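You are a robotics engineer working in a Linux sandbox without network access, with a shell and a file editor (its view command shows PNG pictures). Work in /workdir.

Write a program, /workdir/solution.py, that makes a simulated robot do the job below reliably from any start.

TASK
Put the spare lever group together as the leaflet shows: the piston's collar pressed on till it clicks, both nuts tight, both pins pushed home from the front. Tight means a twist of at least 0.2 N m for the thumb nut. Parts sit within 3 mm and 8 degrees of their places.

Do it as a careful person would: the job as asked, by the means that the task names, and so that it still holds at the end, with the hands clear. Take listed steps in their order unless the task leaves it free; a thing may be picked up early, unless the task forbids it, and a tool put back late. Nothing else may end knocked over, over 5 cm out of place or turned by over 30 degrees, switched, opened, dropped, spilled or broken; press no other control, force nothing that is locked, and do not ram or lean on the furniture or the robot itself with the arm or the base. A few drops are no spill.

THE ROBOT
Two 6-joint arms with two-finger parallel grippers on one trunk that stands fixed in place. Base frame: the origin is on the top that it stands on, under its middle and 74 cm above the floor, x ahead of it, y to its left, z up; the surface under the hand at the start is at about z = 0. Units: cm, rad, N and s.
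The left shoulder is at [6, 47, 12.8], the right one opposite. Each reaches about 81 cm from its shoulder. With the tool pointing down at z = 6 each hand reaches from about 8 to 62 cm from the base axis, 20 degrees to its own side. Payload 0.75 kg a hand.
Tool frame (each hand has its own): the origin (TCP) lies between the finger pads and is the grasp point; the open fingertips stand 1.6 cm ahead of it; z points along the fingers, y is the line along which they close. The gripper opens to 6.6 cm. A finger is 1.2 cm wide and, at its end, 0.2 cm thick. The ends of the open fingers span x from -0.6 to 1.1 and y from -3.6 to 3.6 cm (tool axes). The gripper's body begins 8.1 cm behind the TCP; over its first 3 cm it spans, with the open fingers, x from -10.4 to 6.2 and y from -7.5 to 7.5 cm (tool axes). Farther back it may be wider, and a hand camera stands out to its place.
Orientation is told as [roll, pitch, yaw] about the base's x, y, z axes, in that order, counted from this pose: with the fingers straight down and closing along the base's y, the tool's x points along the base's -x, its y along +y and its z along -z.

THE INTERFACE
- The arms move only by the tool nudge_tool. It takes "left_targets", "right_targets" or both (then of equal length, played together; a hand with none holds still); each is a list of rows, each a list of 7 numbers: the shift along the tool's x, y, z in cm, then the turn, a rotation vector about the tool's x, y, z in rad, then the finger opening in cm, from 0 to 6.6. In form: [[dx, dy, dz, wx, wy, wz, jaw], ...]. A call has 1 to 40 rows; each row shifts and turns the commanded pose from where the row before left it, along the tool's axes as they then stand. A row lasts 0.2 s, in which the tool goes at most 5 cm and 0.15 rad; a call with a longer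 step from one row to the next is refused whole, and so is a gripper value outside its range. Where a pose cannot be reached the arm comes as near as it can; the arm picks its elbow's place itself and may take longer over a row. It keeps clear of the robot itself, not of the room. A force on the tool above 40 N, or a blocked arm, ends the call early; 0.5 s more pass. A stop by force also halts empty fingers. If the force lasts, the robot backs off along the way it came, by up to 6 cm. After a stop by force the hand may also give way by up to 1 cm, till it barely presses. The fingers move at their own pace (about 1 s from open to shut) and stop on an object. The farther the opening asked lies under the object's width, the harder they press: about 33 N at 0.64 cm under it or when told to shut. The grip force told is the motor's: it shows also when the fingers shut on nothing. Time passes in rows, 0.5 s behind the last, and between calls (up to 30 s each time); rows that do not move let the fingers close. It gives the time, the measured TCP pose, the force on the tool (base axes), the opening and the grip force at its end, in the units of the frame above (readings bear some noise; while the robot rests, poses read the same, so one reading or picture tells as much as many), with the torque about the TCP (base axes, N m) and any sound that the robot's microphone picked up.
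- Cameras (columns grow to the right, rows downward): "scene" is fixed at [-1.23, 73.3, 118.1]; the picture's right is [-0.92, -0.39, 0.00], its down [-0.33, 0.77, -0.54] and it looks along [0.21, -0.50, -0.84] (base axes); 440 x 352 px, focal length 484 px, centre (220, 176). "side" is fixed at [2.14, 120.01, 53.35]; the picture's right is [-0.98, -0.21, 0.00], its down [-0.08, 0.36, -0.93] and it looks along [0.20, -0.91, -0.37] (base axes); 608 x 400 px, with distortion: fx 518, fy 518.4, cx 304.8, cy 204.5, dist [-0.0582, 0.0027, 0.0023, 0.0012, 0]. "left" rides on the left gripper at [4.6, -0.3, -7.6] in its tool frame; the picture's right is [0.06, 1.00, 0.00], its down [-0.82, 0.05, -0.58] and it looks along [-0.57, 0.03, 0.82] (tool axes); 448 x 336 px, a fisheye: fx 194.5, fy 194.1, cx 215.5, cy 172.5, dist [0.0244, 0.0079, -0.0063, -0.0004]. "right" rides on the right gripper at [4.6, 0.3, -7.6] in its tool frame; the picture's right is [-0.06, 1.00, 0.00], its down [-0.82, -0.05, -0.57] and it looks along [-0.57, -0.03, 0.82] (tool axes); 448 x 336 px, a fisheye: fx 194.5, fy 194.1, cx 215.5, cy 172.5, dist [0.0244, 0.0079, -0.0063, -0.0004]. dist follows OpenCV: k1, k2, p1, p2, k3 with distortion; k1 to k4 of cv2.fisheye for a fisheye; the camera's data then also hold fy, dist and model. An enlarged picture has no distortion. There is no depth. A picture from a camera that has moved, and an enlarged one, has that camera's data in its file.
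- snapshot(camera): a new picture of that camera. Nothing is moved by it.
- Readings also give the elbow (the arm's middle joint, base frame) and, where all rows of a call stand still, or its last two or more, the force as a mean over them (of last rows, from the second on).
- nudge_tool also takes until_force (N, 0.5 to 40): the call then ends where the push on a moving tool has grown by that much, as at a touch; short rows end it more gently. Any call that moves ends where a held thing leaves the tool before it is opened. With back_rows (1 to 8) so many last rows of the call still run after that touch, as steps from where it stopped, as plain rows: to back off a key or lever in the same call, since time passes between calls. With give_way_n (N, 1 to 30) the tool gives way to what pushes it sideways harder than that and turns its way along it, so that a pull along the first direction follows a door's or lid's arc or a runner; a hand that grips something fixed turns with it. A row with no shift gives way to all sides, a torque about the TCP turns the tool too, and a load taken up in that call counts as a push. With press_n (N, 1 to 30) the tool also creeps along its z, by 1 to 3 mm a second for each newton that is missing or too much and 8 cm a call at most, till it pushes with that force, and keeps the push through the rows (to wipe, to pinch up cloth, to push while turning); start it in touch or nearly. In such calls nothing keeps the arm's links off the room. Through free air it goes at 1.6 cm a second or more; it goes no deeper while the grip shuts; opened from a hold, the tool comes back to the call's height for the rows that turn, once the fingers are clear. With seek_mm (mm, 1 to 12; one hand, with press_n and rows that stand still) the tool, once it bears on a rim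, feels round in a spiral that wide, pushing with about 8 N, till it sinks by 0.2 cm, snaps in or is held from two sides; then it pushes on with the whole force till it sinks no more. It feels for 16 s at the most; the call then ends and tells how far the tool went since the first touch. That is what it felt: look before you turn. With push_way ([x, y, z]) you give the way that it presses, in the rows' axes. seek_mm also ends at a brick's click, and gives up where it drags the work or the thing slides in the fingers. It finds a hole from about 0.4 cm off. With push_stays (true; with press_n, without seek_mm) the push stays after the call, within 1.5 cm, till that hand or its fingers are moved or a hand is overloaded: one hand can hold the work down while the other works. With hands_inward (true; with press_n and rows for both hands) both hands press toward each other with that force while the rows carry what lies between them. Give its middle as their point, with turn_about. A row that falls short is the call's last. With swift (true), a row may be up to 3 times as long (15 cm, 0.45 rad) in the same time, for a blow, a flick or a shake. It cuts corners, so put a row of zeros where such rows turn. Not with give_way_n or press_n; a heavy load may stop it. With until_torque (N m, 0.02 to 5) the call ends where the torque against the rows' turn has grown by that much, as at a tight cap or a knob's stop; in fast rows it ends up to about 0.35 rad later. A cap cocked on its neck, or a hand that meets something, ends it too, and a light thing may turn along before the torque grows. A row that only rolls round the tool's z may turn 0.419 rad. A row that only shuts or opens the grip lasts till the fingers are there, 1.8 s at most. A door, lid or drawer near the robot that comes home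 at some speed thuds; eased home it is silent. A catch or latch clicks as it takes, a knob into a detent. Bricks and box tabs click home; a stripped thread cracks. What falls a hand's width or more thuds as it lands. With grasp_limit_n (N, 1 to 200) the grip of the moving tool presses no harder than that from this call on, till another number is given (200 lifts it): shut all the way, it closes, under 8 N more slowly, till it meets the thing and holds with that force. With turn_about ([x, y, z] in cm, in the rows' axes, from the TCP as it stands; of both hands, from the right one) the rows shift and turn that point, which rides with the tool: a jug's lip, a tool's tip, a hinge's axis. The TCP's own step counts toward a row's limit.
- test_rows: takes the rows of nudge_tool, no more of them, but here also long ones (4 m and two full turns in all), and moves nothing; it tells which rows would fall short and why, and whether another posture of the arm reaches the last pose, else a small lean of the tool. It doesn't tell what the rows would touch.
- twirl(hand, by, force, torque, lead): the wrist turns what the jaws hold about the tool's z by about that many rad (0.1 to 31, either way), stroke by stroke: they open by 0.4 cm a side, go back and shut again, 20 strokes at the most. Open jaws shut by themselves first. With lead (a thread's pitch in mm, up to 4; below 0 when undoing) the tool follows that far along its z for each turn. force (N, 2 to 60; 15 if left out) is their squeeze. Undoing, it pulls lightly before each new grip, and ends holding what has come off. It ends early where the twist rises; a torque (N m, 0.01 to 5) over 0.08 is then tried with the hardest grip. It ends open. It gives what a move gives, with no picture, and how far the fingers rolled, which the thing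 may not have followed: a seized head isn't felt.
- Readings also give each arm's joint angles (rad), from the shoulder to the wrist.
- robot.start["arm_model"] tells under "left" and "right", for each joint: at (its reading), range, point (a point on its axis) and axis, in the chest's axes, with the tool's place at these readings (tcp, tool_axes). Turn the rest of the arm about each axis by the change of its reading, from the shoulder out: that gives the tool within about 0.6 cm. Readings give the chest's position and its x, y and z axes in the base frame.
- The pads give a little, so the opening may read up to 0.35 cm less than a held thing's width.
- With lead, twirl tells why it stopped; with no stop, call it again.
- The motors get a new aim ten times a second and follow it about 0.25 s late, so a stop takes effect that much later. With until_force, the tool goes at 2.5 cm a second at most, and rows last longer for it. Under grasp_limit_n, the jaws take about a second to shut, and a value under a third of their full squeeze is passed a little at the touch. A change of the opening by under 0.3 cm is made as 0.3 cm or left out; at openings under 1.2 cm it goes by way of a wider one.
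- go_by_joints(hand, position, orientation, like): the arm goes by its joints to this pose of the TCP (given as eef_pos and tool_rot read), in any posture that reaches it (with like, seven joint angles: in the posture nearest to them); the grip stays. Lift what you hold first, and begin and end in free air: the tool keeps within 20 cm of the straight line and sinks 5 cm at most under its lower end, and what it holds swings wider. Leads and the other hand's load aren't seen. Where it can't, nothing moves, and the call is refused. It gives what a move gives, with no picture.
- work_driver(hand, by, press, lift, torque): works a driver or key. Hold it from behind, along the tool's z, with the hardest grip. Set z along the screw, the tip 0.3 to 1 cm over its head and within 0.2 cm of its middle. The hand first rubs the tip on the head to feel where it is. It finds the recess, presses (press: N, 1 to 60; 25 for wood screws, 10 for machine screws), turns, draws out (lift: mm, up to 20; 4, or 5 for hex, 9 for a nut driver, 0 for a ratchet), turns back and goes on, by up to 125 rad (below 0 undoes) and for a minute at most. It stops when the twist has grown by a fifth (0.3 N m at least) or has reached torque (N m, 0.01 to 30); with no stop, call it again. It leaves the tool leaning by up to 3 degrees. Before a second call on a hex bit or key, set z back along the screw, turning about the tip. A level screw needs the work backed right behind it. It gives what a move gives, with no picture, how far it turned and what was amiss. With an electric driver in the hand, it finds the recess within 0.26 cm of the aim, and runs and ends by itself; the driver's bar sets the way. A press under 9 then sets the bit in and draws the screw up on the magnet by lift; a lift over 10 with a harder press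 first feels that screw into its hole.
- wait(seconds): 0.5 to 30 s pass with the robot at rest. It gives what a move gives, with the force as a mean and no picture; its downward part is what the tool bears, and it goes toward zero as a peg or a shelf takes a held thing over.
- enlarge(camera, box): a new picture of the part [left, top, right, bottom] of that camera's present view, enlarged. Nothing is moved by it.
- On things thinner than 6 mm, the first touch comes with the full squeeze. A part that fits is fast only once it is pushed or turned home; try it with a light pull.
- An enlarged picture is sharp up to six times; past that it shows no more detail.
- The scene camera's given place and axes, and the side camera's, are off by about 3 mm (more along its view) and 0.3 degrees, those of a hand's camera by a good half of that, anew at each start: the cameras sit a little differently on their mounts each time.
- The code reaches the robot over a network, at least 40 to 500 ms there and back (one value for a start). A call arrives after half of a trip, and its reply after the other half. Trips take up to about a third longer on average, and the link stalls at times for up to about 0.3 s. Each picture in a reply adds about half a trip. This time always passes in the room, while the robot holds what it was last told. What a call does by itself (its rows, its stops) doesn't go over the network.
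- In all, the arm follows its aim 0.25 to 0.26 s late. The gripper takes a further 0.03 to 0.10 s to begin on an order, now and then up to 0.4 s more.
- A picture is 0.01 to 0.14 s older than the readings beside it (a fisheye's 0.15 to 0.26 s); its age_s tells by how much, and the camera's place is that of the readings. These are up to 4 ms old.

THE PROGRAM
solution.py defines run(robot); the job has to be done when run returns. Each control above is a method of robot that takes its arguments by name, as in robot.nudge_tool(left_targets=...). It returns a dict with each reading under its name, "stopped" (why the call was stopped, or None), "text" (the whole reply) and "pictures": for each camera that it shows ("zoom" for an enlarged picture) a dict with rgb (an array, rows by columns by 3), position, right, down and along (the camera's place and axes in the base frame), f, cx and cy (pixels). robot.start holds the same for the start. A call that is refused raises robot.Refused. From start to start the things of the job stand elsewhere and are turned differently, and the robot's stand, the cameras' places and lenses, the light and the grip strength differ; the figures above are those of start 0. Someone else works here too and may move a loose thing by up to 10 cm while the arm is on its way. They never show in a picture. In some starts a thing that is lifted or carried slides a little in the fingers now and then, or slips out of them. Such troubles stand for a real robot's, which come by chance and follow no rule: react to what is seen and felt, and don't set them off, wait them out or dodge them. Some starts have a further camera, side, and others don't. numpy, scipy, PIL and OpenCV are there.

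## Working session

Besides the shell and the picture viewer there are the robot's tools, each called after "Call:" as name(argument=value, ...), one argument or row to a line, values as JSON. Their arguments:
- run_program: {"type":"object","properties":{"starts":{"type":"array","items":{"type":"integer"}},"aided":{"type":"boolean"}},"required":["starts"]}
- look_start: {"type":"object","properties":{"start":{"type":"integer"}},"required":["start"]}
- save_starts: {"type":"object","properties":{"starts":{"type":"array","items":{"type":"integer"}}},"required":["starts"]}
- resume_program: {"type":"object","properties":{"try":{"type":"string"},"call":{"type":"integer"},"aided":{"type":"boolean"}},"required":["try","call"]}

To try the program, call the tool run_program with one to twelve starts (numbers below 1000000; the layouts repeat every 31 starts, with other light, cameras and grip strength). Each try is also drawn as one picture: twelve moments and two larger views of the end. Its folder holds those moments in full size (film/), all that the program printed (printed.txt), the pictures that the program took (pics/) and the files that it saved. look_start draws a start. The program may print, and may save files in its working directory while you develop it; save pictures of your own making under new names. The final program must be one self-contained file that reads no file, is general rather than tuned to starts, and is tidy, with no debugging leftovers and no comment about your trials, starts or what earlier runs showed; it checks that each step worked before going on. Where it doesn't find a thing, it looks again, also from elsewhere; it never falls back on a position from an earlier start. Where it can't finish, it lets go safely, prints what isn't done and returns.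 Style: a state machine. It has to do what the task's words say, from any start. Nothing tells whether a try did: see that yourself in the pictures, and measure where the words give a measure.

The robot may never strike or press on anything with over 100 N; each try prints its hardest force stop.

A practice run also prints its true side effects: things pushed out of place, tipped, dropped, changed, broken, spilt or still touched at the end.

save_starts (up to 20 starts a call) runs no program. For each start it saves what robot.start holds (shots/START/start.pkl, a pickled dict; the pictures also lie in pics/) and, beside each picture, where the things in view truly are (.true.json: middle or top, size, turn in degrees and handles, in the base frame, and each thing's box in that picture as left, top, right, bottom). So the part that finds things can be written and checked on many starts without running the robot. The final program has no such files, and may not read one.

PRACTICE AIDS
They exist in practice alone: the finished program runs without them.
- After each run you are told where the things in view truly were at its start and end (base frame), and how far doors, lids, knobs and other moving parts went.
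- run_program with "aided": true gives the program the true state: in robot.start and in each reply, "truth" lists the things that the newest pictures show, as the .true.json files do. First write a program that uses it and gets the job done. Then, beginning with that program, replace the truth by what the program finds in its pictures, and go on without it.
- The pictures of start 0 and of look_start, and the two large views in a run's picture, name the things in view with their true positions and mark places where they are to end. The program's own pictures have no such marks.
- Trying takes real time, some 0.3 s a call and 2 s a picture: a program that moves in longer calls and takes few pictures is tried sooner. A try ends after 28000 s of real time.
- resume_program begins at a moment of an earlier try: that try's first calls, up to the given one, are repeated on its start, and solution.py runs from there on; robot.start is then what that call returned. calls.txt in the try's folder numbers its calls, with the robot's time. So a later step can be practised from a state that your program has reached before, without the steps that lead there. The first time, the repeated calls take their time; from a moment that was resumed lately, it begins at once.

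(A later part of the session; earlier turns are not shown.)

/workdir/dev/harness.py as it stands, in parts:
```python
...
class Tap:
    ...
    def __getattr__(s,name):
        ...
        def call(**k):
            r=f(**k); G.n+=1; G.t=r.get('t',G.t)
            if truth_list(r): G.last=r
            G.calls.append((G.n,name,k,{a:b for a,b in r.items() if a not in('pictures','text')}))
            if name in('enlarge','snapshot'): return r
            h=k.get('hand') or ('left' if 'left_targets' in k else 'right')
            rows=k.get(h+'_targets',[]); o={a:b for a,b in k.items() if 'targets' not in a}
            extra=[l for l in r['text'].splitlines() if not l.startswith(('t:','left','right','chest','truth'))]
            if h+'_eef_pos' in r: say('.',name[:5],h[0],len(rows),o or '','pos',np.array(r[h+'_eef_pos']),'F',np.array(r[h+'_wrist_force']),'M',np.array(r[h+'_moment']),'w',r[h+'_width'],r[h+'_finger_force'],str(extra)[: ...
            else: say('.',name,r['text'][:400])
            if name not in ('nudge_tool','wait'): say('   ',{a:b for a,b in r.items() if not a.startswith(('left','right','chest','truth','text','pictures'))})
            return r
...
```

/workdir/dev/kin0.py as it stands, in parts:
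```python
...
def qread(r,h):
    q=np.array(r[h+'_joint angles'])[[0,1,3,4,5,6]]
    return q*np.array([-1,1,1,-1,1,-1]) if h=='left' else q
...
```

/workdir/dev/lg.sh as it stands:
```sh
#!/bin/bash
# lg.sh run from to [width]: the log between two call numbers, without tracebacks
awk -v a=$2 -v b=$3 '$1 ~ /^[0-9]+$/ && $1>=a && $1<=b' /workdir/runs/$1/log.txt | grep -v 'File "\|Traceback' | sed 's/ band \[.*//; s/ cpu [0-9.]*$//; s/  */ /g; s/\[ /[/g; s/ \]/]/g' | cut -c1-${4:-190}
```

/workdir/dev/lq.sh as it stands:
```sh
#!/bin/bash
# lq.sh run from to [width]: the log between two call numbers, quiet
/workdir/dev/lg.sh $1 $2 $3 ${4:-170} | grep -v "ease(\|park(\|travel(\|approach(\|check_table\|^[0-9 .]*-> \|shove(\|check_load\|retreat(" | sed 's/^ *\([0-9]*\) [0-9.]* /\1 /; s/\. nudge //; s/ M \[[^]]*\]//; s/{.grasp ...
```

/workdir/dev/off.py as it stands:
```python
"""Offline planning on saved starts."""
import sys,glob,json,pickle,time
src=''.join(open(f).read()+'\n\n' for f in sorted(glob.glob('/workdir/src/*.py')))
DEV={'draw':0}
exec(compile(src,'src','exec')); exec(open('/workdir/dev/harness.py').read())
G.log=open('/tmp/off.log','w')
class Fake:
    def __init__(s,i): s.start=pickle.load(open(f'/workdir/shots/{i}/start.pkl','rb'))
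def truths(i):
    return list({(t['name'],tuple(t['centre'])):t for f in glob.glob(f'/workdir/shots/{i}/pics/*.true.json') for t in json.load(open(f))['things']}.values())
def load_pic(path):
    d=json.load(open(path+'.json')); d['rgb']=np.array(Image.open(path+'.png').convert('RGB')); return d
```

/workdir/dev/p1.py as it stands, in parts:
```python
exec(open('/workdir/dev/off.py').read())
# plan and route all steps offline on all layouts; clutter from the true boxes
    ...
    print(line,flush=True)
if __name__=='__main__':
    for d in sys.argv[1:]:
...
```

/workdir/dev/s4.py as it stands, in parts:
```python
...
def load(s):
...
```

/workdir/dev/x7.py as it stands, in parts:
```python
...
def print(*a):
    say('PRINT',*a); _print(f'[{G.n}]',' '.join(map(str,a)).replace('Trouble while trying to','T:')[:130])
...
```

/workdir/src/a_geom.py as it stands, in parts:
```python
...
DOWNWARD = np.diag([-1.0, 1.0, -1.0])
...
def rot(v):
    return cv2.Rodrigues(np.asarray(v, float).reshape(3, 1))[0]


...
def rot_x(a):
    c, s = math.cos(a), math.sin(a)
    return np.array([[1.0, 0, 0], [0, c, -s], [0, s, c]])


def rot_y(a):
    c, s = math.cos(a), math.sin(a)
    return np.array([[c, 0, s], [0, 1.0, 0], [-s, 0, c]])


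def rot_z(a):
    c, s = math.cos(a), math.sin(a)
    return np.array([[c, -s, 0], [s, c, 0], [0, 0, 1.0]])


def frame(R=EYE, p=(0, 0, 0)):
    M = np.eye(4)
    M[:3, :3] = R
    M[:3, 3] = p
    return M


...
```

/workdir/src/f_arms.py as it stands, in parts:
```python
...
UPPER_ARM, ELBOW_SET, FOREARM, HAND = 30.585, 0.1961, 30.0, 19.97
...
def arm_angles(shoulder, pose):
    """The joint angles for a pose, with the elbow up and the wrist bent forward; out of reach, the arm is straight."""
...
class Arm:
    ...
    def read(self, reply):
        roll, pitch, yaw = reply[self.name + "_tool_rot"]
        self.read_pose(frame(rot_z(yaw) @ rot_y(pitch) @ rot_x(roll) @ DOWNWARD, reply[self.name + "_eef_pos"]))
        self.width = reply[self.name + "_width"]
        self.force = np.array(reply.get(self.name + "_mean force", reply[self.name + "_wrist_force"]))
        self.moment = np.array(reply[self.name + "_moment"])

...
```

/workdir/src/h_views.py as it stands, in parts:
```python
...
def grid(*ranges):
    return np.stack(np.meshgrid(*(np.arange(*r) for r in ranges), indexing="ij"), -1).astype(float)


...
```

View /tmp/m.png

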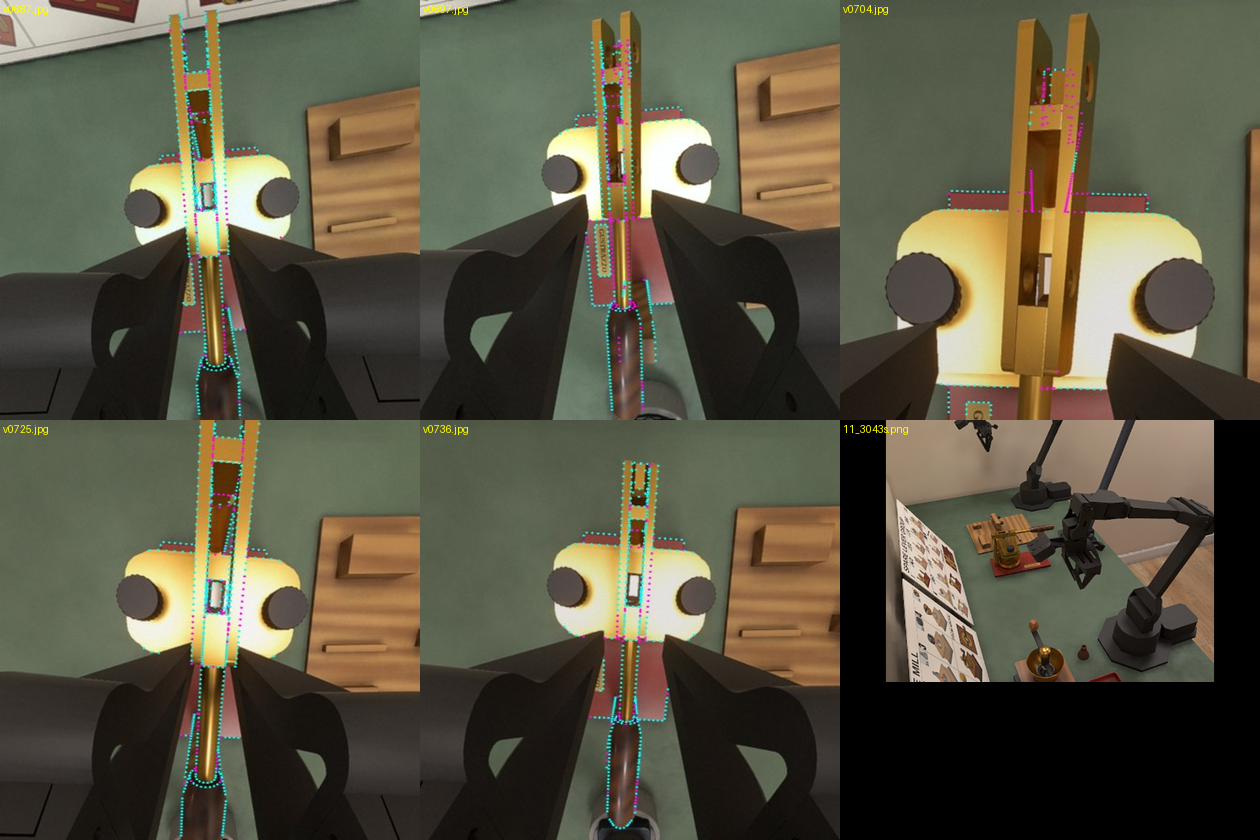

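```bash
cd /workdir && dev/lq.sh 045_start12 852 890 | grep -v "^[0-9]* [lr] [0-9]* pos"; echo; dev/lq.sh 045_start8 742 792 
```

```text
852 let_go(left,_,_)
854 l 3 g200 pos [38.79 7.5 16.47] F [5.1 -5.9 1.8] w 2.52 0.1 
854 withdraw(left,_)
855 STATE check | put the lever on | real 1007
856 see group head OK score 0.82 n 234 chi 0.6 off [0. -0. -0.02] [0.1 -0.1 0.] sd 0.08 err [-0.34 -0.23 0.01] tilt 0.1/0 yaw -74.3/-74.0
856 see lever OK score 0.72 n 454 chi 1.3 off [0.05 -0. 0.13] [0.1 0.9 0.6] sd 0.25 err [-0.25 -0.22 -0.11] tilt 1.1/0 yaw -74.2/-74.0
856 CHECKPOINT 16 856
856 STATE fetch | push a pin home | real 1008
856 take(pin,_)
862 sight(right,parts board)
863 see parts board OK score 0.76 n 347 chi 4.1 off [0.03 -0.1 0.07] [-0.1 -0.1 0.] sd 0.15 err [-0.31 -0.15 -0.01] tilt 0.1/0 yaw -90.7/-91.0
863 sight(right,pin)
864 see pin OK score 0.56 n 117 chi 3.0 off [0.02 -0.08 0.01] [-0.1 -0.4 0.1] sd 0.12 err [-0.34 -0.14 -0.08] tilt 89.8/91 yaw -90.8/-91.0
865 settled across 0.17 along -0.04 turn 0.3
865 sight(right,pin)
866 see pin OK score 0.48 n 152 chi 2.6 off [-0.08 -0.01 -0.02] [-0.5 -0.8 0.2] sd 0.11 err [-0.36 -0.2 -0.07] tilt 89.7/91 yaw -90.9/-91.0
867 settled across 0.04 along -0.24 turn 0.7
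870 settled across 0.16 along -0.07 turn 0.5
872 r 1 g200 pos [28.57 -23.09 3.64] F [0.7 -1.7 -0.1] w 1.24 32.4 
872 draw_out(right,_)
878 see pin OK score 0.55 n 126 chi 1.3 off [-0.02 0.05 0.09] [1.2 0.2 -0.1] sd 0.13 err [-0.21 -0.19 -0.04] tilt 91.5/89 yaw 146.4/-92.0
878 see parts board OK score 0.88 n 146 chi 0.6 off [-0.1 -0.02 0.11] [0.2 -0.3 -0.] sd 0.50 err [-0.2 -0.23 -0.01] tilt 0.1/0 yaw -91.1/-91.0
880 see pin OK score 0.49 n 168 chi 0.2 off [-0.01 0. -0.01] [0.2 -0.1 -0.2] sd 0.08 err [-0.27 -0.19 0.01] tilt 91.4/89 yaw 146.0/-92.0
880 PLAN right cost 0.58 grip 0.02 home
880 STATE fit | push a pin home | real 1024
880 bring(right,_,_)
884 see pin OK score 0.60 n 85 chi 0.8 off [-0. -0. -0.06] [0.1 0. 0.] sd 0.07 err [-0.4 -0.26 0.08] tilt 89.0/92 yaw -133.6/-72.0
884 see lever OK score 0.37 n 201 chi 1.4 off [0.08 0.1 -0.08] [0.1 0.2 -0.] sd 0.19 err [-0.27 -0.24 -0.08] tilt 1.0/0 yaw -74.0/-74.0
885 settled across 0.12 along -0.21 turn 0.2
886 see pin OK score 0.62 n 83 chi 0.5 off [0.01 0.01 -0.04] [-0.1 0.4 -0.1] sd 0.08 err [-0.42 -0.29 -0.05] tilt 88.9/92 yaw -133.8/-72.0
886 see lever REJECTED score 0.29 n 214 chi 1.1 off [-0.04 0.01 0.02] [0.2 -0.1 0.1] sd 0.08 err [-0.27 -0.24 -0.08] tilt 1.0/0 yaw -74.0/-74.0
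886 sight(right,lever)
887 see lever REJECTED score 0.28 n 210 chi 1.0 off [-0.04 0. 0.06] [0.3 0.1 0.] sd 0.12 err [-0.27 -0.24 -0.08] tilt 1.0/0 yaw -74.0/-74.0
888 see lever REJECTED score 0.34 n 186 chi 2.9 off [-0.11 -0.03 -0.74] [-4.4 -7. 1.1] sd 1.00 err [-0.27 -0.24 -0.08] tilt 1.0/0 yaw -74.0/-74.0
888 PRINT Trouble while trying to push a pin home: the lever is not where it was
888 STATE recover | push a pin home | real 1032
889 withdraw(right,_)
890 STATE search | push a pin home | real 1034
890 search()
890 search_with(left)

742 see pin OK score 0.71 n 91 chi 0.8 off [0.01 -0.03 0.03] [0.7 -0. -0.1] sd 0.07 err [0.7 0.24 0.07] tilt 90.5/89 yaw -10.5/-163.0
742 see lever OK score 0.75 n 429 chi 5.4 off [-0.14 -0.04 -0.03] [0.7 0.5 -0.5] sd 0.15 err [0.46 0.41 0.02] tilt 0.5/0 yaw -160.8/-160.0
743 r 6 pos [36.27 1.64 16.62] F [-0.4 0.3 2.5] w 1.23 33.0 
743 settled across 0.13 along 0.03 turn 0.1
744 see pin OK score 0.78 n 92 chi 0.1 off [-0. -0.01 0.02] [0.2 -0. 0.] sd 0.08 err [0.63 0.34 0.02] tilt 90.3/89 yaw -11.4/-162.0
744 see lever OK score 0.76 n 478 chi 2.1 off [0.02 0.04 0.03] [-0. 0. -0.1] sd 0.04 err [0.46 0.43 0.01] tilt 0.5/0 yaw -160.8/-160.0
745 r 2 pos [36.42 1.38 16.46] F [-1.1 -7.7 -1.4] w 1.23 32.9 
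746 r 2 pos [36.45 1.57 16.46] F [0.8 4.5 0.9] w 1.23 33.2 
747 r 2 pos [36.47 1.46 16.48] F [0. -0.4 -0.3] w 1.23 32.9 
747 settled across 0.04 along 0.09 turn 0.7
748 r 6 pos [36.68 0.87 15.48] F [2.7 18. -1.9] w 1.23 33.3 
749 r 6 pos [36.45 1.43 16.56] F [-2.6 -12.7 -0.3] w 1.23 33.2 
750 see pin OK score 0.77 n 90 chi 0.1 off [-0. -0. 0.01] [0.5 -0. -0.1] sd 0.13 err [0.64 0.3 -0.] tilt 90.0/89 yaw -11.6/-162.0
750 see lever OK score 0.74 n 526 chi 4.2 off [-0.1 0.01 -0.01] [0.1 0. 0.] sd 0.11 err [0.49 0.45 0.02] tilt 0.5/0 yaw -160.9/-160.0
751 r 2 pos [36.44 1.54 16.66] F [-3. -9.9 -2.] w 1.23 33.2 
751 settled across 0.06 along 0.20 turn 0.4
752 r 7 pos [36.72 0.87 15.54] F [2. 19. -3.1] w 1.23 32.8 
753 r 6 pos [36.9 0.69 16.83] F [-2. -10.4 -1.9] w 1.23 32.9 
754 r 2 pos [36.91 0.56 16.51] F [-0.5 2. 0.7] w 1.23 32.9 
755 r 3 pos [37.09 0.22 16.53] F [-0.1 -0.3 -1.] w 1.23 33.0 
756 r 4 pos [37.25 -0.33 16.41] F [1.5 14.8 2.1] w 1.23 33.1 
757 r 4 pos [37.61 -1.23 16.46] F [4.3 14.4 0.4] w 1.23 32.9 
757 push_on(right,_,0.50,35.00)
758 r 5 pos [37.66 -1.37 16.46] F [3.5 16.6 0.3] w 1.23 33.5 
759 r 5 pos [37.64 -1.39 16.46] F [5.1 19.2 1.3] w 1.23 32.8 
760 r 5 pos [37.62 -1.39 16.46] F [5.2 21.7 1.1] w 1.23 32.9 
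761 r 6 pos [37.61 -1.41 16.54] F [3.7 0.4 -5.8] w 1.23 32.7 
761 let_go(right,_,_)
762 r 1 pos [37.62 -1.41 16.55] F [2.4 8. -0.2] w 1.23 33.1 
763 r 3 g200 pos [37.62 -1.5 16.48] F [1.1 1.3 -0.9] w 2.22 0.0 
763 withdraw(right,_)
764 r 7 pos [37.11 -0.27 18.78] F [0.5 -1.5 -5.2] w 2.22 0.0 
764 STATE check | push a pin home | real 986
765 see lever REJECTED score 0.28 n 623 chi 179.9 off [-0.36 0.43 -0.4] [1.1 -0.6 -0.3] sd 0.06 err [0.49 0.55 -0.48] tilt 0.5/3 yaw -160.9/-160.0
765 see pin OK score 0.53 n 57 chi 3.7 off [0.38 -0.01 0.3] [0. -0.3 1.4] sd 0.28 err [0.45 0.36 -0.5] tilt 91.2/89 yaw -11.9/-166.0
765 PRINT The pin is not in its place; taking it again.
765 STATE fetch | push a pin home | real 988
765 take(pin,_)
766 l 1 pos [26.14 47.17 29.6] F [0.9 -0.6 1.4] w 2.82 0.1 
767 r 39 pos [25.7 -48.59 29.66] F [-5.1 -0.4 -6.7] w 2.22 0.1 
768 r 2 pos [25.75 -48.44 29.91] F [-5.1 -1.2 -7.2] w 2.22 0.1 
769 l 30 pos [37.24 0.54 19.37] F [-4.8 9. -2.4] w 2.82 0.1 
771 l 2 pos [37.4 0.4 19.56] F [-1.5 1.1 -3.8] w 2.82 0.1 
771 sight(left,lever)
772 see lever REJECTED score 0.18 n 276 chi 12.2 off [-0.06 0.53 0.13] [-0.4 0.7 -0.5] sd 0.22 err [0.49 0.55 -0.48] tilt 0.5/3 yaw -160.9/-160.0
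773 see lever OK score 0.57 n 241 chi 31.3 off [0.01 0.89 0.08] [-1.6 -3. 1.8] sd 1.00 err [0.25 0.6 -0.38] tilt 0.4/3 yaw -164.5/-160.0
773 sight(left,pin)
774 see pin REJECTED score 0.27 n 128 chi 18.8 off [0.01 -0.39 0.08] [-1.6 0.8 -0.6] sd 0.14 err [0.43 -0.2 -0.37] tilt 91.3/89 yaw -15.3/-166.0
775 see pin OK score 0.73 n 126 chi 25.5 off [0.05 -0.55 -0.17] [1.3 1.6 -0.6] sd 0.98 err [0.47 0.17 -0.69] tilt 91.5/89 yaw -14.1/-166.0
776 l 7 pos [37.87 -0.1 15.62] F [0.3 -1.9 3.5] w 2.82 0.1 
776 settled across 0.11 along -0.14 turn 0.4
776 sight(left,pin)
777 see pin OK score 0.71 n 152 chi 2.7 off [0.02 -0. -0.07] [0.9 1. -0.3] sd 0.11 err [0.45 0.23 -0.68] tilt 91.9/89 yaw -13.5/-166.0
777 settled across 0.10 along -0.12 turn 0.5
778 l 4 pos [37.96 -1.02 15.74] F [-5.6 10.1 -2.4] w 2.82 0.0 
779 l 4 pos [38.24 -1.78 15.77] F [-5.2 9.8 -2.7] w 2.82 0.1 
780 l 4 pos [38.4 -2.7 15.81] F [-5.5 10.3 -2.7] w 2.82 0.1 
780 settled across 0.04 along 0.02 turn 0.2
781 l 1 pos [38.39 -2.71 15.86] F [-3.9 4.8 -3.5] w 2.82 0.0 
782 l 1 g200 pos [38.56 -2.71 15.94] F [0.5 0.3 -1.1] w 1.23 32.4 
782 draw_out(left,_)
783 l 2 pos [38.53 -2.58 15.93] F [0.5 0.1 0.6] w 1.23 32.8 
784 l 6 pos [38.29 -1.69 15.89] F [5.9 -10.9 2.6] w 1.23 32.9 
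785 l 4 pos [38.05 -0.99 15.83] F [6.3 -9.5 2.1] w 1.23 33.2 
786 l 3 pos [37.92 -0.35 15.36] F [6.4 -10.6 -0.2] w 1.23 33.2 
787 l 4 pos [37.7 0.12 15.47] F [5.5 -9.4 1.] w 1.23 33.3 
788 see pin OK score 0.69 n 128 chi 1.2 off [0.01 -0.09 -0.03] [-1. 0.6 -0.4] sd 0.13 err [0.49 0.23 -0.57] tilt 91.5/90 yaw 121.9/-161.0
788 see lever REJECTED score 0.71 n 214 chi 59.0 off [-0.03 -0.64 -0.07] [1.7 4.1 -2.1] sd 0.49 err [0.28 0.44 0.12] tilt 0.3/0 yaw -164.4/-160.0
788 sight(left,lever)
789 see lever REJECTED score 0.32 n 289 chi 28.8 off [0.02 -0.79 -1.] [0.9 1.4 -1.] sd 0.50 err [0.28 0.44 0.12] tilt 0.3/0 yaw -164.4/-160.0
790 see lever REJECTED score 0.29 n 328 chi 13.9 off [-0.14 -0.86 -1.62] [0.5 -0.4 -0.2] sd 1.10 err [0.28 0.44 0.12] tilt 0.3/0 yaw -164.4/-160.0
790 PRINT Trouble while trying to push a pin home: the lever is not where it was
790 STATE recover | push a pin home | real 1015
791 l 3 pos [37.72 0.17 15.53] F [5.2 -8.1 -0.7] w 1.23 32.9 
791 withdraw(left,_)
792 l 8 pos [37.48 0.79 19.72] F [-1.3 0.5 -5.1] w 1.23 33.1 
792 bring(left,_)
```

```bash
cd /workdir && cat > dev/fr5.py <<'E'
exec(open('/workdir/dev/off.py').read())
def chain(run,h):
    C=pickle.load(open(f'/workdir/runs/{run}/calls.pkl','rb')); sh=np.array([6,47 if h=='left' else -47,12.8]); out=[]; M=None; qp=None
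    def pose(p):
        roll,pitch,yaw=p[h+'_tool_rot']; return frame(rot_z(yaw)@rot_y(pitch)@rot_x(roll)@DOWNWARD,p[h+'_eef_pos'])
    seg=0; tp=0
    for n,name,k,r in C:
        if name!='nudge_tool': continue
        q=np.array(r[h+'_joint angles'])[[0,1,3,4,5,6]]
        if M is None: M=pose(r); qp=q; aimp=arm_angles(sh,M); continue
        if h+'_targets' in k:
            path=[]
            for row in k[h+'_targets']: M=M@frame(rot(row[3:6]),row[:3]); path.append(arm_angles(sh,M))
            if r['stopped']: M=pose(r); seg+=1; qp=q; continue
            aim=path[-1]; rd=arm_angles(sh,pose(r))
            out.append(dict(n=n,seg=seg,aim=aim,q=rd,dq=q-qp,daim=aim-aimp,path=np.array(path),w=r[h+'_finger_force'],F=r[h+'_wrist_force'],t=r['t'])); aimp=aim
        qp=q
    return out
if __name__=='__main__':
    import matplotlib; matplotlib.use('Agg'); import matplotlib.pyplot as plt
    runs=sys.argv[1:]; fig,ax=plt.subplots(2*2,len(runs),figsize=(4*len(runs),11))
    for c,run in enumerate(runs):
        for a,h in enumerate(('left','right')):
            D=[d for d in chain(run,h) if d['seg']==0]
            for j in (1,2):
                A=ax[2*a+j-1,c]
                for d in D:
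                    q=d['q']; w=UPPER_ARM*math.sin(q[1]+ELBOW_SET)+FOREARM*math.sin(q[1]+q[2]); x=w if j==1 else FOREARM*math.sin(q[1]+q[2])
                    if abs(d['dq'][j])>0.004 and len(d['path'])<12: A.plot(w,math.degrees(q[j]-d['aim'][j]),'.',color='r' if d['dq'][j]>0 else 'b',ms=3)
                A.set_title(f'{run} {h} q{j}',fontsize=9); A.set_ylim(-3,3); A.grid()
    plt.tight_layout(); plt.savefig('/tmp/m.png',dpi=70)
E
python3 -c "import matplotlib; print(matplotlib.__version__)"; python3 dev/fr5.py 045_start8 045_start12 045_start4 045_start26 045_start27
```

```text
Traceback (most recent call last):
  File "<string>", line 1, in <module>
    import matplotlib; print(matplotlib.__version__)
    ^^^^^^^^^^^^^^^^^
ModuleNotFoundError: No module named 'matplotlib'
Traceback (most recent call last):
  File "/workdir/dev/fr5.py", line 20, in <module>
    import matplotlib; matplotlib.use('Agg'); import matplotlib.pyplot as plt
    ^^^^^^^^^^^^^^^^^
ModuleNotFoundError: No module named 'matplotlib'
```

View /tmp/m.png

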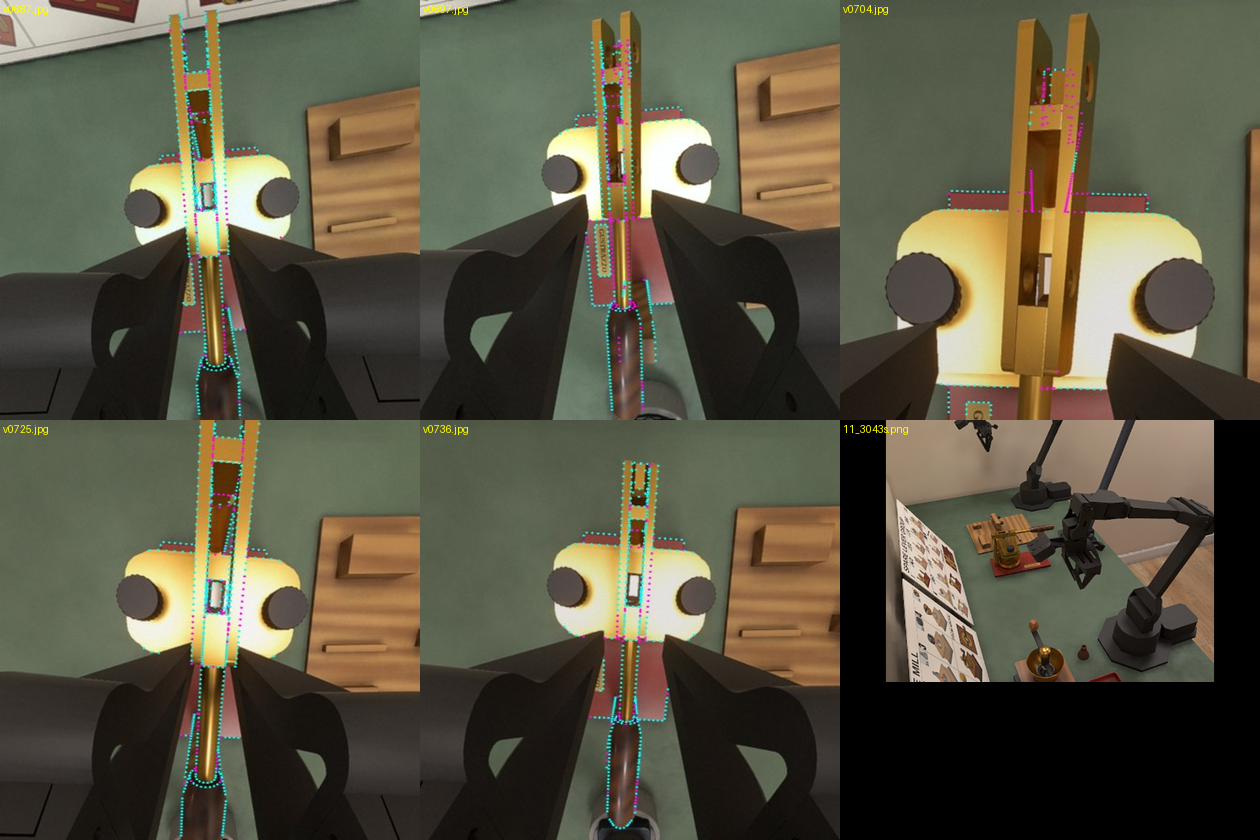

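```bash
cd /workdir; ls; wc -l src/*.py; ls dev; ls runs | tail -20
```

```text
dev
pics
runs
shots
solution.py
src
start0
   109 src/a_geom.py
   153 src/b_shapes.py
   207 src/c_parts.py
   200 src/d_vision.py
   125 src/e_belief.py
   199 src/f_arms.py
   205 src/g_plan.py
   106 src/h_moves.py
   163 src/h_views.py
   214 src/i_cell.py
   148 src/i_find.py
   219 src/j_hands.py
   222 src/k_fit.py
   178 src/l_job.py
  2448 total
ba0.py
base0.py
build.py
c1.py
c2.py
c3.py
c4.py
c5.py
cl.py
e2.py
e3.py
e4.py
e5.py
ed.py
em1.py
em2.py
expl.py
f1.py
fr1.py
fr2.py
fr3.py
fr4.py
fr5.py
g1.py
gridview.py
harness.py
kin0.py
lay.py
lg.sh
lint.py
lq.sh
models_p.py
mont.py
n1.py
off.py
p1.py
s1.py
s2.py
s3.py
s4.py
s5.py
s6.py
s7.py
s8.py
s9.py
smoke.py
tools.py
tr.py
x1.py
x2.py
x3.py
x4.py
x5.py
x6.py
x7.py
042_start26
042_start4
043_start0
043_start12
043_start26
043_start4
044_start0
044_start12
044_start17
044_start26
044_start4
044_start8
045_start12
045_start13
045_start17
045_start26
045_start27
045_start3
045_start4
045_start8
```

```bash
cd /workdir; cat src/l_job.py src/k_fit.py
```

```text
# ---------------------------------------------------------------- the job

TRIES_A_STEP = 7
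SEATED_WITHIN = 0.22, math.radians(6)


class Step:
    """A step of the leaflet: a part to bring to its place, or an `action` on a part that is there."""

    def __init__(self, text, thing, place=None, guides=(), action=None):
        self.text, self.thing, self.place, self.guides, self.action = text, thing, place, list(guides), action
        self.done, self.troubles, self.shunned = False, 0, []


class Job:
    """The state machine: each state does its work and gives the next state."""

    def __init__(self, robot):
        self.cell = cell = Fitter(robot)
        head, board, liner, piston = (cell.add(kind) for kind in (HEAD, BOARD, LINER, PISTON))
        low_seal, high_seal, collar, spacer, *nuts = (cell.add(kind) for kind in (SEAL, SEAL, COLLAR, SPACER, NUT, NUT))
        cover, lever, *pins = stocked = [cell.add(kind) for kind, _ in ON_BOARD]
        for thing, (kind, pose) in zip(stocked, ON_BOARD):
            berth = Place(board, pose, 2.9, axis=FRONT) if kind is PIN else None
            thing.put(pose, spread(0.06, 0.03, 0.006, 0.008), board, berth)
        self.piston, on_rod = piston, [head, piston]

        def seat(text, thing, guides, z, *way_in):
            return Step(text, thing, Place(head, shift(z=z), *way_in), guides)

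        self.steps = [
            seat("put the liner in", liner, [head], 3.2, 6.5, 1.15, [5.92]),
            seat("put the piston in", piston, [head], 3.0, 7.2, 0.05, [6.6]),
            seat("put the first seal on", low_seal, on_rod, 3.8, 12.6, 5.75, [12.0, 5.8]),
            seat("put the spacer ring on", spacer, on_rod, 4.6, 11.8, 4.9, [11.2, 5.0]),
            seat("put the second seal on", high_seal, on_rod, 5.4, 11.0, 4.15, [10.4, 4.2]),
            seat("put the collar on", collar, on_rod, 6.2, 10.2, 4.4, [9.6, 7.8]),
            Step("press the collar till it clicks", collar, action=partial(cell.press_collar, collar, piston)),
            seat("put the cover on", cover, on_rod, 9.6, 6.8, 1.85, [6.2, 1.92])]
        for nut, y in zip(nuts, (STUD_Y, -STUD_Y)):
            self.steps += [Step("start a thumb nut", nut, Place(head, shift(0, y, 11.3), 1.2, 0.7), [head]),
                           Step("run a thumb nut down", nut, action=partial(self.turn_nut, nut, cell.run_down))]
        self.steps += [Step("tighten a thumb nut", nut, action=partial(self.turn_nut, nut, cell.tighten))
                       for nut in reversed(nuts)]
        self.steps += [Step("turn the piston rod into line", piston, action=partial(cell.square_piston, piston)),
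                       Step("put the lever on", lever, Place(head, shift(0.05, 0, PIVOT_Z), 2.6, 0.05, [1.8]), on_rod)]
        self.steps += [Step("push a pin home", pin, Place(lever, shift(x, -0.84, 0) @ ALONG_Y, 3.2, 0.0, [2.5], FRONT), [lever])
                       for pin, x in zip(pins, (POST_X, 0.0))]
        self.step, self.move, self.state = self.steps[0], None, self.survey

    def run(self):
        while self.state:
            try:
                self.state = self.state()
            except (Trouble, self.cell.robot.Refused) as trouble:
                print(f"Trouble while trying to {self.step.text}: {trouble}")
                self.step.troubles += 1
                self.state = None if self.state == self.finish else self.recover
        undone = [step.text for step in self.steps if not step.done]
        print("Not done: " + "; ".join(undone) if undone else "The lever group is put together.")

    def survey(self):
        self.cell.survey()
        return self.choose

    def choose(self):
        cell = self.cell
        for step in self.steps:
            step.done &= step.thing.berth is not None
        self.step = step = next((step for step in self.steps if not step.done), None)
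        if step is None or step.troubles >= TRIES_A_STEP:
            self.step = step or self.steps[-1]
            return self.finish
        if cell.missing():
            return self.search
        if step.action:
            return self.fasten
        if step.thing.berth is step.place:
            return self.check
        return self.fit if isinstance(step.thing.holder, Arm) else self.fetch

    def search(self):
        self.cell.search()
        if self.cell.missing():
            raise Trouble("not found: " + ", ".join(thing.kind.name for thing in self.cell.missing()))
        return self.choose

    def fetch(self):
        cell, thing = self.cell, self.step.thing
        self.move = first_move(thing, self.step.place, cell.rooms(thing), self.step.shunned)
        if self.move is None:
            raise Trouble(f"no grip for the {thing.kind.name}")
        cell.take(thing, self.move)
        return self.fit

    def fit(self):
        cell, step, arm, place = self.cell, self.step, self.move.arm, self.move.place
        home = place is step.place
        turn = cell.bring(arm, place, step.guides if home else [])
        if home and step.thing.kind is NUT:
            cell.start_nut(arm, place, turn)
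        if home and step.thing.kind is PIN:
            cell.push_on(arm, -place.way(), 0.5, 35.0)
        cell.let_go(arm, place, turn)
        if not home:
            cell.sight(arm, step.thing)
        return self.check if home else self.choose

    def check(self):
        """See or feel that the part is in its place; if it is not, it is taken again from where it is."""
        cell, step, arm = self.cell, self.step, self.move.arm
        thing, kind = step.thing, step.thing.kind
        if kind is COVER:
            arm, height = cell.press_cover(thing, self.piston)
            step.done = abs(height) < 0.35
            if not step.done:
                thing.put(shift(z=height) @ thing.pose, spread(0.2, 0.3, 0.08, 0.06), thing.holder, thing.berth)
                cell.look(arm, [thing])
        elif kind in (SEAL, SPACER, COLLAR):
            step.done = True
        else:
            seat = thing.pose
            cell.belief.loosen(thing, spread(0.15 if kind in (PIN, LEVER) else 0.0, 0.3, 0.02, 0.02))
            if not cell.look(arm, [*step.guides[:1], thing])[-1]:
                cell.sight(arm, thing)
            off = gap(seat, thing.pose)
            step.done = norm(off[:3]) < SEATED_WITHIN[0] + 0.1 * (kind is NUT) and norm(off[3:5]) < SEATED_WITHIN[1]
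        if not step.done:
            return self.take_again()
        return self.choose

    def take_again(self):
        print(f"The {self.step.thing.kind.name} is not in its place; taking it again.")
        self.step.troubles += 1
        return self.fetch

    def fasten(self):
        self.step.action()
        self.step.done = True
        return self.choose

    def turn_nut(self, nut, how):
        strokes = self.cell.grasp_nut(nut)
        how(strokes)
        self.cell.withdraw(strokes.arm, [nut])

    def recover(self):
        """Get both hands into free air; a part that keeps giving trouble is set down and gripped anew."""
        cell = self.cell
        if self.step.troubles > TRIES_A_STEP + 2:
            return self.finish
        if self.move and self.step.troubles > 1:
            self.step.shunned.append(self.move)
        for arm in cell.arms:
            cell.check_load(arm, self.move and self.move.place)
            cell.retreat(arm)
            if arm.held and self.step.troubles % 2 == 0:
                self.set_down(arm)
        return self.survey if cell.clutter is Unsurveyed else self.choose

    def set_down(self, arm):
        cell, thing = self.cell, arm.held
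        room, grip = cell.room(arm, alone=True), Grip(inv(thing.pose), arm.width, 0)
        for limit, spot in itertools.product((2.0, 30.0), free_spots(thing.kind, room, thing.middle()[:2])[::7]):
            if stand_to_leave(arm, thing.kind, spot, grip, room, limit):
                cell.let_go(arm, spot, cell.bring(arm, spot))
                return cell.sight(arm, thing)
        raise Trouble(f"no place to set the {thing.kind.name} down")

    def finish(self):
        for arm in self.cell.arms:
            if arm.held:
                self.set_down(arm)
            self.cell.park(arm)


def run(robot):
    Job(robot).run()
# ---------------------------------------------------------------- pressing, screwing and pinning

NUT_SEAT_Z, NUT_GRIP_Z, NUT_JAW = 10.6, 11.4, 3.25
NUT_SINK = 0.125 / (2 * math.pi)  # cm for each rad
TIGHT_TWIST, FULL_TWIST, ROLL_FRICTION = 0.2, 0.34, 0.04  # N m


def roll_rows(angle, most):
    count = int(math.ceil(abs(angle) / most))
    return [[0.0] * 5 + [angle / count]] * count


class Strokes:
    """How an arm stands on a nut at the start of each stroke, and how far it can roll from there."""

    def __init__(self, nut, arm, q, span):
        self.nut, self.arm, self.span = nut, arm, span
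        self.axes = nut.holder.world()[:3, :3].T @ arm.pose_at(q)[:3, :3]

    def tool(self, height=0.0):
        x, y, z = self.nut.pose[:3, 3]
        ends = np.array([x, y, max(NUT_GRIP_Z, z + 0.45) + height])
        return self.nut.holder.world() @ frame(self.axes, ends - self.axes @ ON_ROLL_AXIS)


class Fitter(Hands):
    """The skills that make the parts fast."""

    def stand_over(self, thing, grips, height, jaw, near):
        """Bring the best-placed empty hand over a seated part; gives the arm, and its pose at a height over the grip."""
        seat, options = thing.berth, []
        for arm, grip in itertools.product(self.arms, grips):
            room = self.room(arm, near, alone=True)
            stand = best_stand(arm, seat.world(), thing.kind, grip, UP * height, grip.width + 0.1, room, False)
            if stand:
                options.append((stand.cost + grip.cost, arm, grip, stand))
        if not options:
            raise Trouble(f"no way for a hand to the {thing.kind.name}")
        _, arm, grip, stand = min(options, key=lambda o: o[0])

        def tool(above):
            return seat.world(above) @ stand.turn @ grip.pose

        self.set_jaw(arm, jaw, rows=3)
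        self.approach(arm, stand.way[-1])
        self.sight(arm, seat.holder)
        self.settle(arm, tool(height), tolerance=0.2, slack=0.4, tries=3)
        return arm, tool

    def push_on(self, arm, way, most, limit):
        """Aim up to `most` cm beyond what the hand meets, till a snap is heard or the force is `limit`; tells how far it went."""
        self.snapped, beyond, start = False, 0.0, carry(arm.world(), PINCH)
        while beyond < most and norm(arm.force) < limit and not self.snapped:
            step = 0.4 if 0.5 < beyond and norm(arm.force) < limit - 10 else 0.25
            went = self.shove(arm, way, step)
            if went is None:
                return float((carry(arm.world(), PINCH) - start) @ way)
            beyond = max(0.0, beyond + step - went)
            if (carry(arm.world(), PINCH) - start) @ way > 3.0:
                break
        went = float((carry(arm.world(), PINCH) - start) @ way)
        self.shove(arm, way, -beyond)
        return went

    def press_collar(self, collar, piston):
        """Press on the collar's boss with the fingertips on both sides of the rod, till it clicks."""
        grips = [pinch((0, 0, 1.6), 1.8, lean, cost=(lean / 10) ** 2) for lean in (0, 5, -5, 10, -10, 15, -15)]
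        arm, tool = self.stand_over(collar, grips, 8.5, 3.4, [collar, piston])
        self.ease(arm, tool(5.2), 1.5)
        self.set_jaw(arm, 1.85, rows=4)
        self.look(arm, [piston.holder, piston])
        self.settle(arm, tool(5.0))
        self.ease(arm, tool(0.5), 0.7)
        self.push_on(arm, -UP, 4.5, 37.0)
        clicked = self.snapped
        self.ease(arm, tool(3.0), 1.5)
        self.set_jaw(arm, 3.4, rows=3)
        self.withdraw(arm, [piston])
        if not clicked:
            raise Trouble("the collar has not clicked")

    def press_cover(self, cover, piston):
        """Press the cover down on both sides of the rod; tells how far above its seat it is felt to lie."""
        grips = [pinch((0, 0, 1.0), 5.4, lean, cost=(lean / 20) ** 2) for lean in (0, 8, -8, 16, -16, 24, -24, 32, -32)]
        arm, tool = self.stand_over(cover, grips, 3.0, 5.4, [cover])
        self.look(arm, [cover.holder, piston])
        self.ease(arm, tool(0.0), 0.7)
        self.push_on(arm, -UP, 1.0, 30.0)
        height = self.miss(arm, tool(0.0), PINCH, -UP)[1]
        self.withdraw(arm, [cover, piston])
        return arm, height

    def square_piston(self, piston):
        """Pinch the flat end of the rod, which turns it into line with the post's."""
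        grips = [pinch((0, 0, 11.45), 2.4, lean, cost=(lean / 30) ** 2) for lean in (0, 10, -10, 20, -20, 30, -30, -40)]
        arm, tool = self.stand_over(piston, grips, 2.2, 2.4, [piston])
        self.look(arm, [piston.holder, piston])
        self.settle(arm, tool(2.0), tolerance=0.1)
        self.ease(arm, tool(0.0), 1.0)
        self.settle(arm, tool(0.0), tolerance=0.1, tries=3)
        self.play(arm, arm.rows_to_rest())
        self.set_jaw(arm, 0.0, grasp_limit_n=12.0)
        width = arm.width
        self.set_jaw(arm, 2.4, rows=3, grasp_limit_n=200)
        piston.put(piston.berth.pose, spread(0.04, 0.05, 0.004, 0.02), piston.holder, piston.berth)
        self.withdraw(arm, [piston])
        if not 0.3 < width < 1.0:
            raise Trouble(f"the end of the piston rod is felt {width:.2f} cm wide")

    def turning_stand(self, arm, nut):
        """The arm's posture at the start of a stroke on a nut, and the roll that there is room for; or None."""
        spot = carry(nut.holder.world(), (*nut.pose[:2, 3], NUT_GRIP_Z))
        room = self.room(arm, [nut], alone=True)
        tool = frame(rot_z(math.atan2(*(spot - arm.shoulder)[1::-1])) @ DOWNWARD, spot + UP * PINCH[2])
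        q = leaned_into_reach(arm, shift(z=1.8) @ tool, spot + UP * 1.8)
        q = None if q is None else arm.reach(shift(z=-1.8) @ arm.pose_at(q))
        if q is None:
            return None
        rolls = np.arange(-2.7, 2.71, 0.05)
        free = [elbow_room(arm, np.r_[q[:5], roll], NUT_JAW, room) > 0.3 for roll in rolls]
        runs = [list(run) for fine, run in itertools.groupby(range(len(rolls)), free.__getitem__) if fine]
        if not runs:
            return None
        run = max(runs, key=lambda r: len(r) - 3 * abs(rolls[r].mean()))
        return np.r_[q[:5], rolls[run[0]]], min(rolls[run[-1]] - rolls[run[0]], 2.0)

    def start_nut(self, arm, place, turn):
        """Press the held nut onto its stud till it is seen to sit on the thread."""
        nut, head = arm.held, place.holder

        def tool(distance):
            return place.world(distance) @ turn @ inv(nut.pose)

        for _ in range(5):
            self.look_at_load(arm, [head])
            self.settle(arm, tool(0.7), nut.pose[:3, 3], tolerance=0.06)
            self.ease(arm, tool(0.0), 0.8, nut.pose[:3, 3])
            for _ in range(2):
                self.shove(arm, -UP, 0.4)
            self.play(arm, arm.rows_to_rest())
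            self.belief.loosen(nut, slip(nut.pose, 0.1, 0.04))
            self.look_at_load(arm, [head])
            off = gap(place.world(), nut.world())[:3]
            if norm(off[:2]) < 0.2 and off[2] < 0.17:
                return
            self.step(arm, tool(0.9), nut.pose[:3, 3], UP, 0.1, 0.4, True)
        raise Trouble("the thumb nut does not start on its stud")

    def grasp_nut(self, nut):
        """Put the open fingers round a nut on its stud, at the start of a stroke."""
        stands = [(arm, *stand) for arm in self.arms for stand in [self.turning_stand(arm, nut)] if stand]
        if not stands:
            raise Trouble("no room to turn the thumb nut")
        strokes = Strokes(nut, *max(stands, key=lambda s: s[2] + 4 * tilt_of(s[0].pose_at(s[1]))))
        arm = strokes.arm
        way = way_out(arm, strokes.tool(), UP * 1.8, NUT_JAW, self.room(arm, [nut], alone=True))
        if way is None:
            raise Trouble("no way for a hand to the thumb nut")
        self.set_jaw(arm, NUT_JAW, rows=2)
        self.approach(arm, way[-1])
        self.watch_nut(strokes)
        self.settle(arm, strokes.tool(1.8), ON_ROLL_AXIS, tolerance=0.12, slack=0.4)
        if self.ease(arm, strokes.tool(), 0.9, ON_ROLL_AXIS) > 0.4:
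            raise Trouble("the fingers met something beside the thumb nut")
        return strokes

    def watch_nut(self, strokes):
        nut = strokes.nut
        self.belief.loosen(nut.holder, spread(0.1, 0, 0, 0.01))
        self.belief.loosen(nut, spread(0, 0.15, 0, 0))
        for thing, fit in zip((nut.holder, nut), self.look(strokes.arm, [nut.holder, nut])):
            if fit is None:
                self.sight(strokes.arm, thing)

    def centre_on_nut(self, strokes):
        self.settle(strokes.arm, strokes.tool(), ON_ROLL_AXIS, tolerance=0.14, slack=0.25, tries=3)

    def run_down(self, strokes):
        """Turn a nut with a light grip, which cannot drag the head, till it is about to meet the cover."""
        arm, nut, span = strokes.arm, strokes.nut, strokes.span
        shut = [row + [0.0] for row in [STILL, *roll_rows(span, 0.4), STILL]]
        stalls = 0
        while nut.pose[2, 3] > NUT_SEAT_Z + 0.13 and stalls < 3:
            before = nut.pose[2, 3]
            count = int(np.clip((before - NUT_SEAT_Z - 0.08) / NUT_SINK / span, 1, 7 / span))
            for _ in range(count):
                self.centre_on_nut(strokes)
                self.play(arm, arm.rows_to_rest() + shut + [STILL] * 2 + roll_rows(-span, 0.4) + [STILL],
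                          grasp_limit_n=6.0 + 5 * stalls)
            self.watch_nut(strokes)
            stalls += before - nut.pose[2, 3] < 0.3 * count * span * NUT_SINK

    def tighten(self, strokes):
        """Turn a nut with the hardest grip till it bears, then pull it up; gives the twist that it took."""
        arm = strokes.arm

        def grip():
            self.centre_on_nut(strokes)
            self.play(arm, arm.rows_to_rest() + [STILL + [0.0]], grasp_limit_n=200)
            arm.jaw = 0.0
            return arm.q[5]

        def release(roll):
            arm.aim[5] = arm.reading[5]
            self.set_jaw(arm, NUT_JAW, rows=3)
            self.drive(arm, [np.r_[arm.q[:5], roll]], 2.0)

        for _ in range(int(20 / strokes.span)):
            roll = grip()
            bears = self.attempt(arm, roll_rows(strokes.span, 0.06), until_torque=0.18)
            release(roll)
            if bears:
                roll, twists = grip(), [0.0]
                while len(twists) < 7 and sum(twists[-2:]) / 2 < FULL_TWIST:
                    self.play(arm, roll_rows(0.1, 0.05) + [STILL] * 2)
                    twists.append(-float(arm.moment @ arm.world()[:3, 2]))
                release(roll)
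                twist = max(np.convolve(twists, (0.5, 0.5), "valid")) - ROLL_FRICTION
                if twist > TIGHT_TWIST:
                    return twist
            self.watch_nut(strokes)
        raise Trouble("the thumb nut does not come tight")
```

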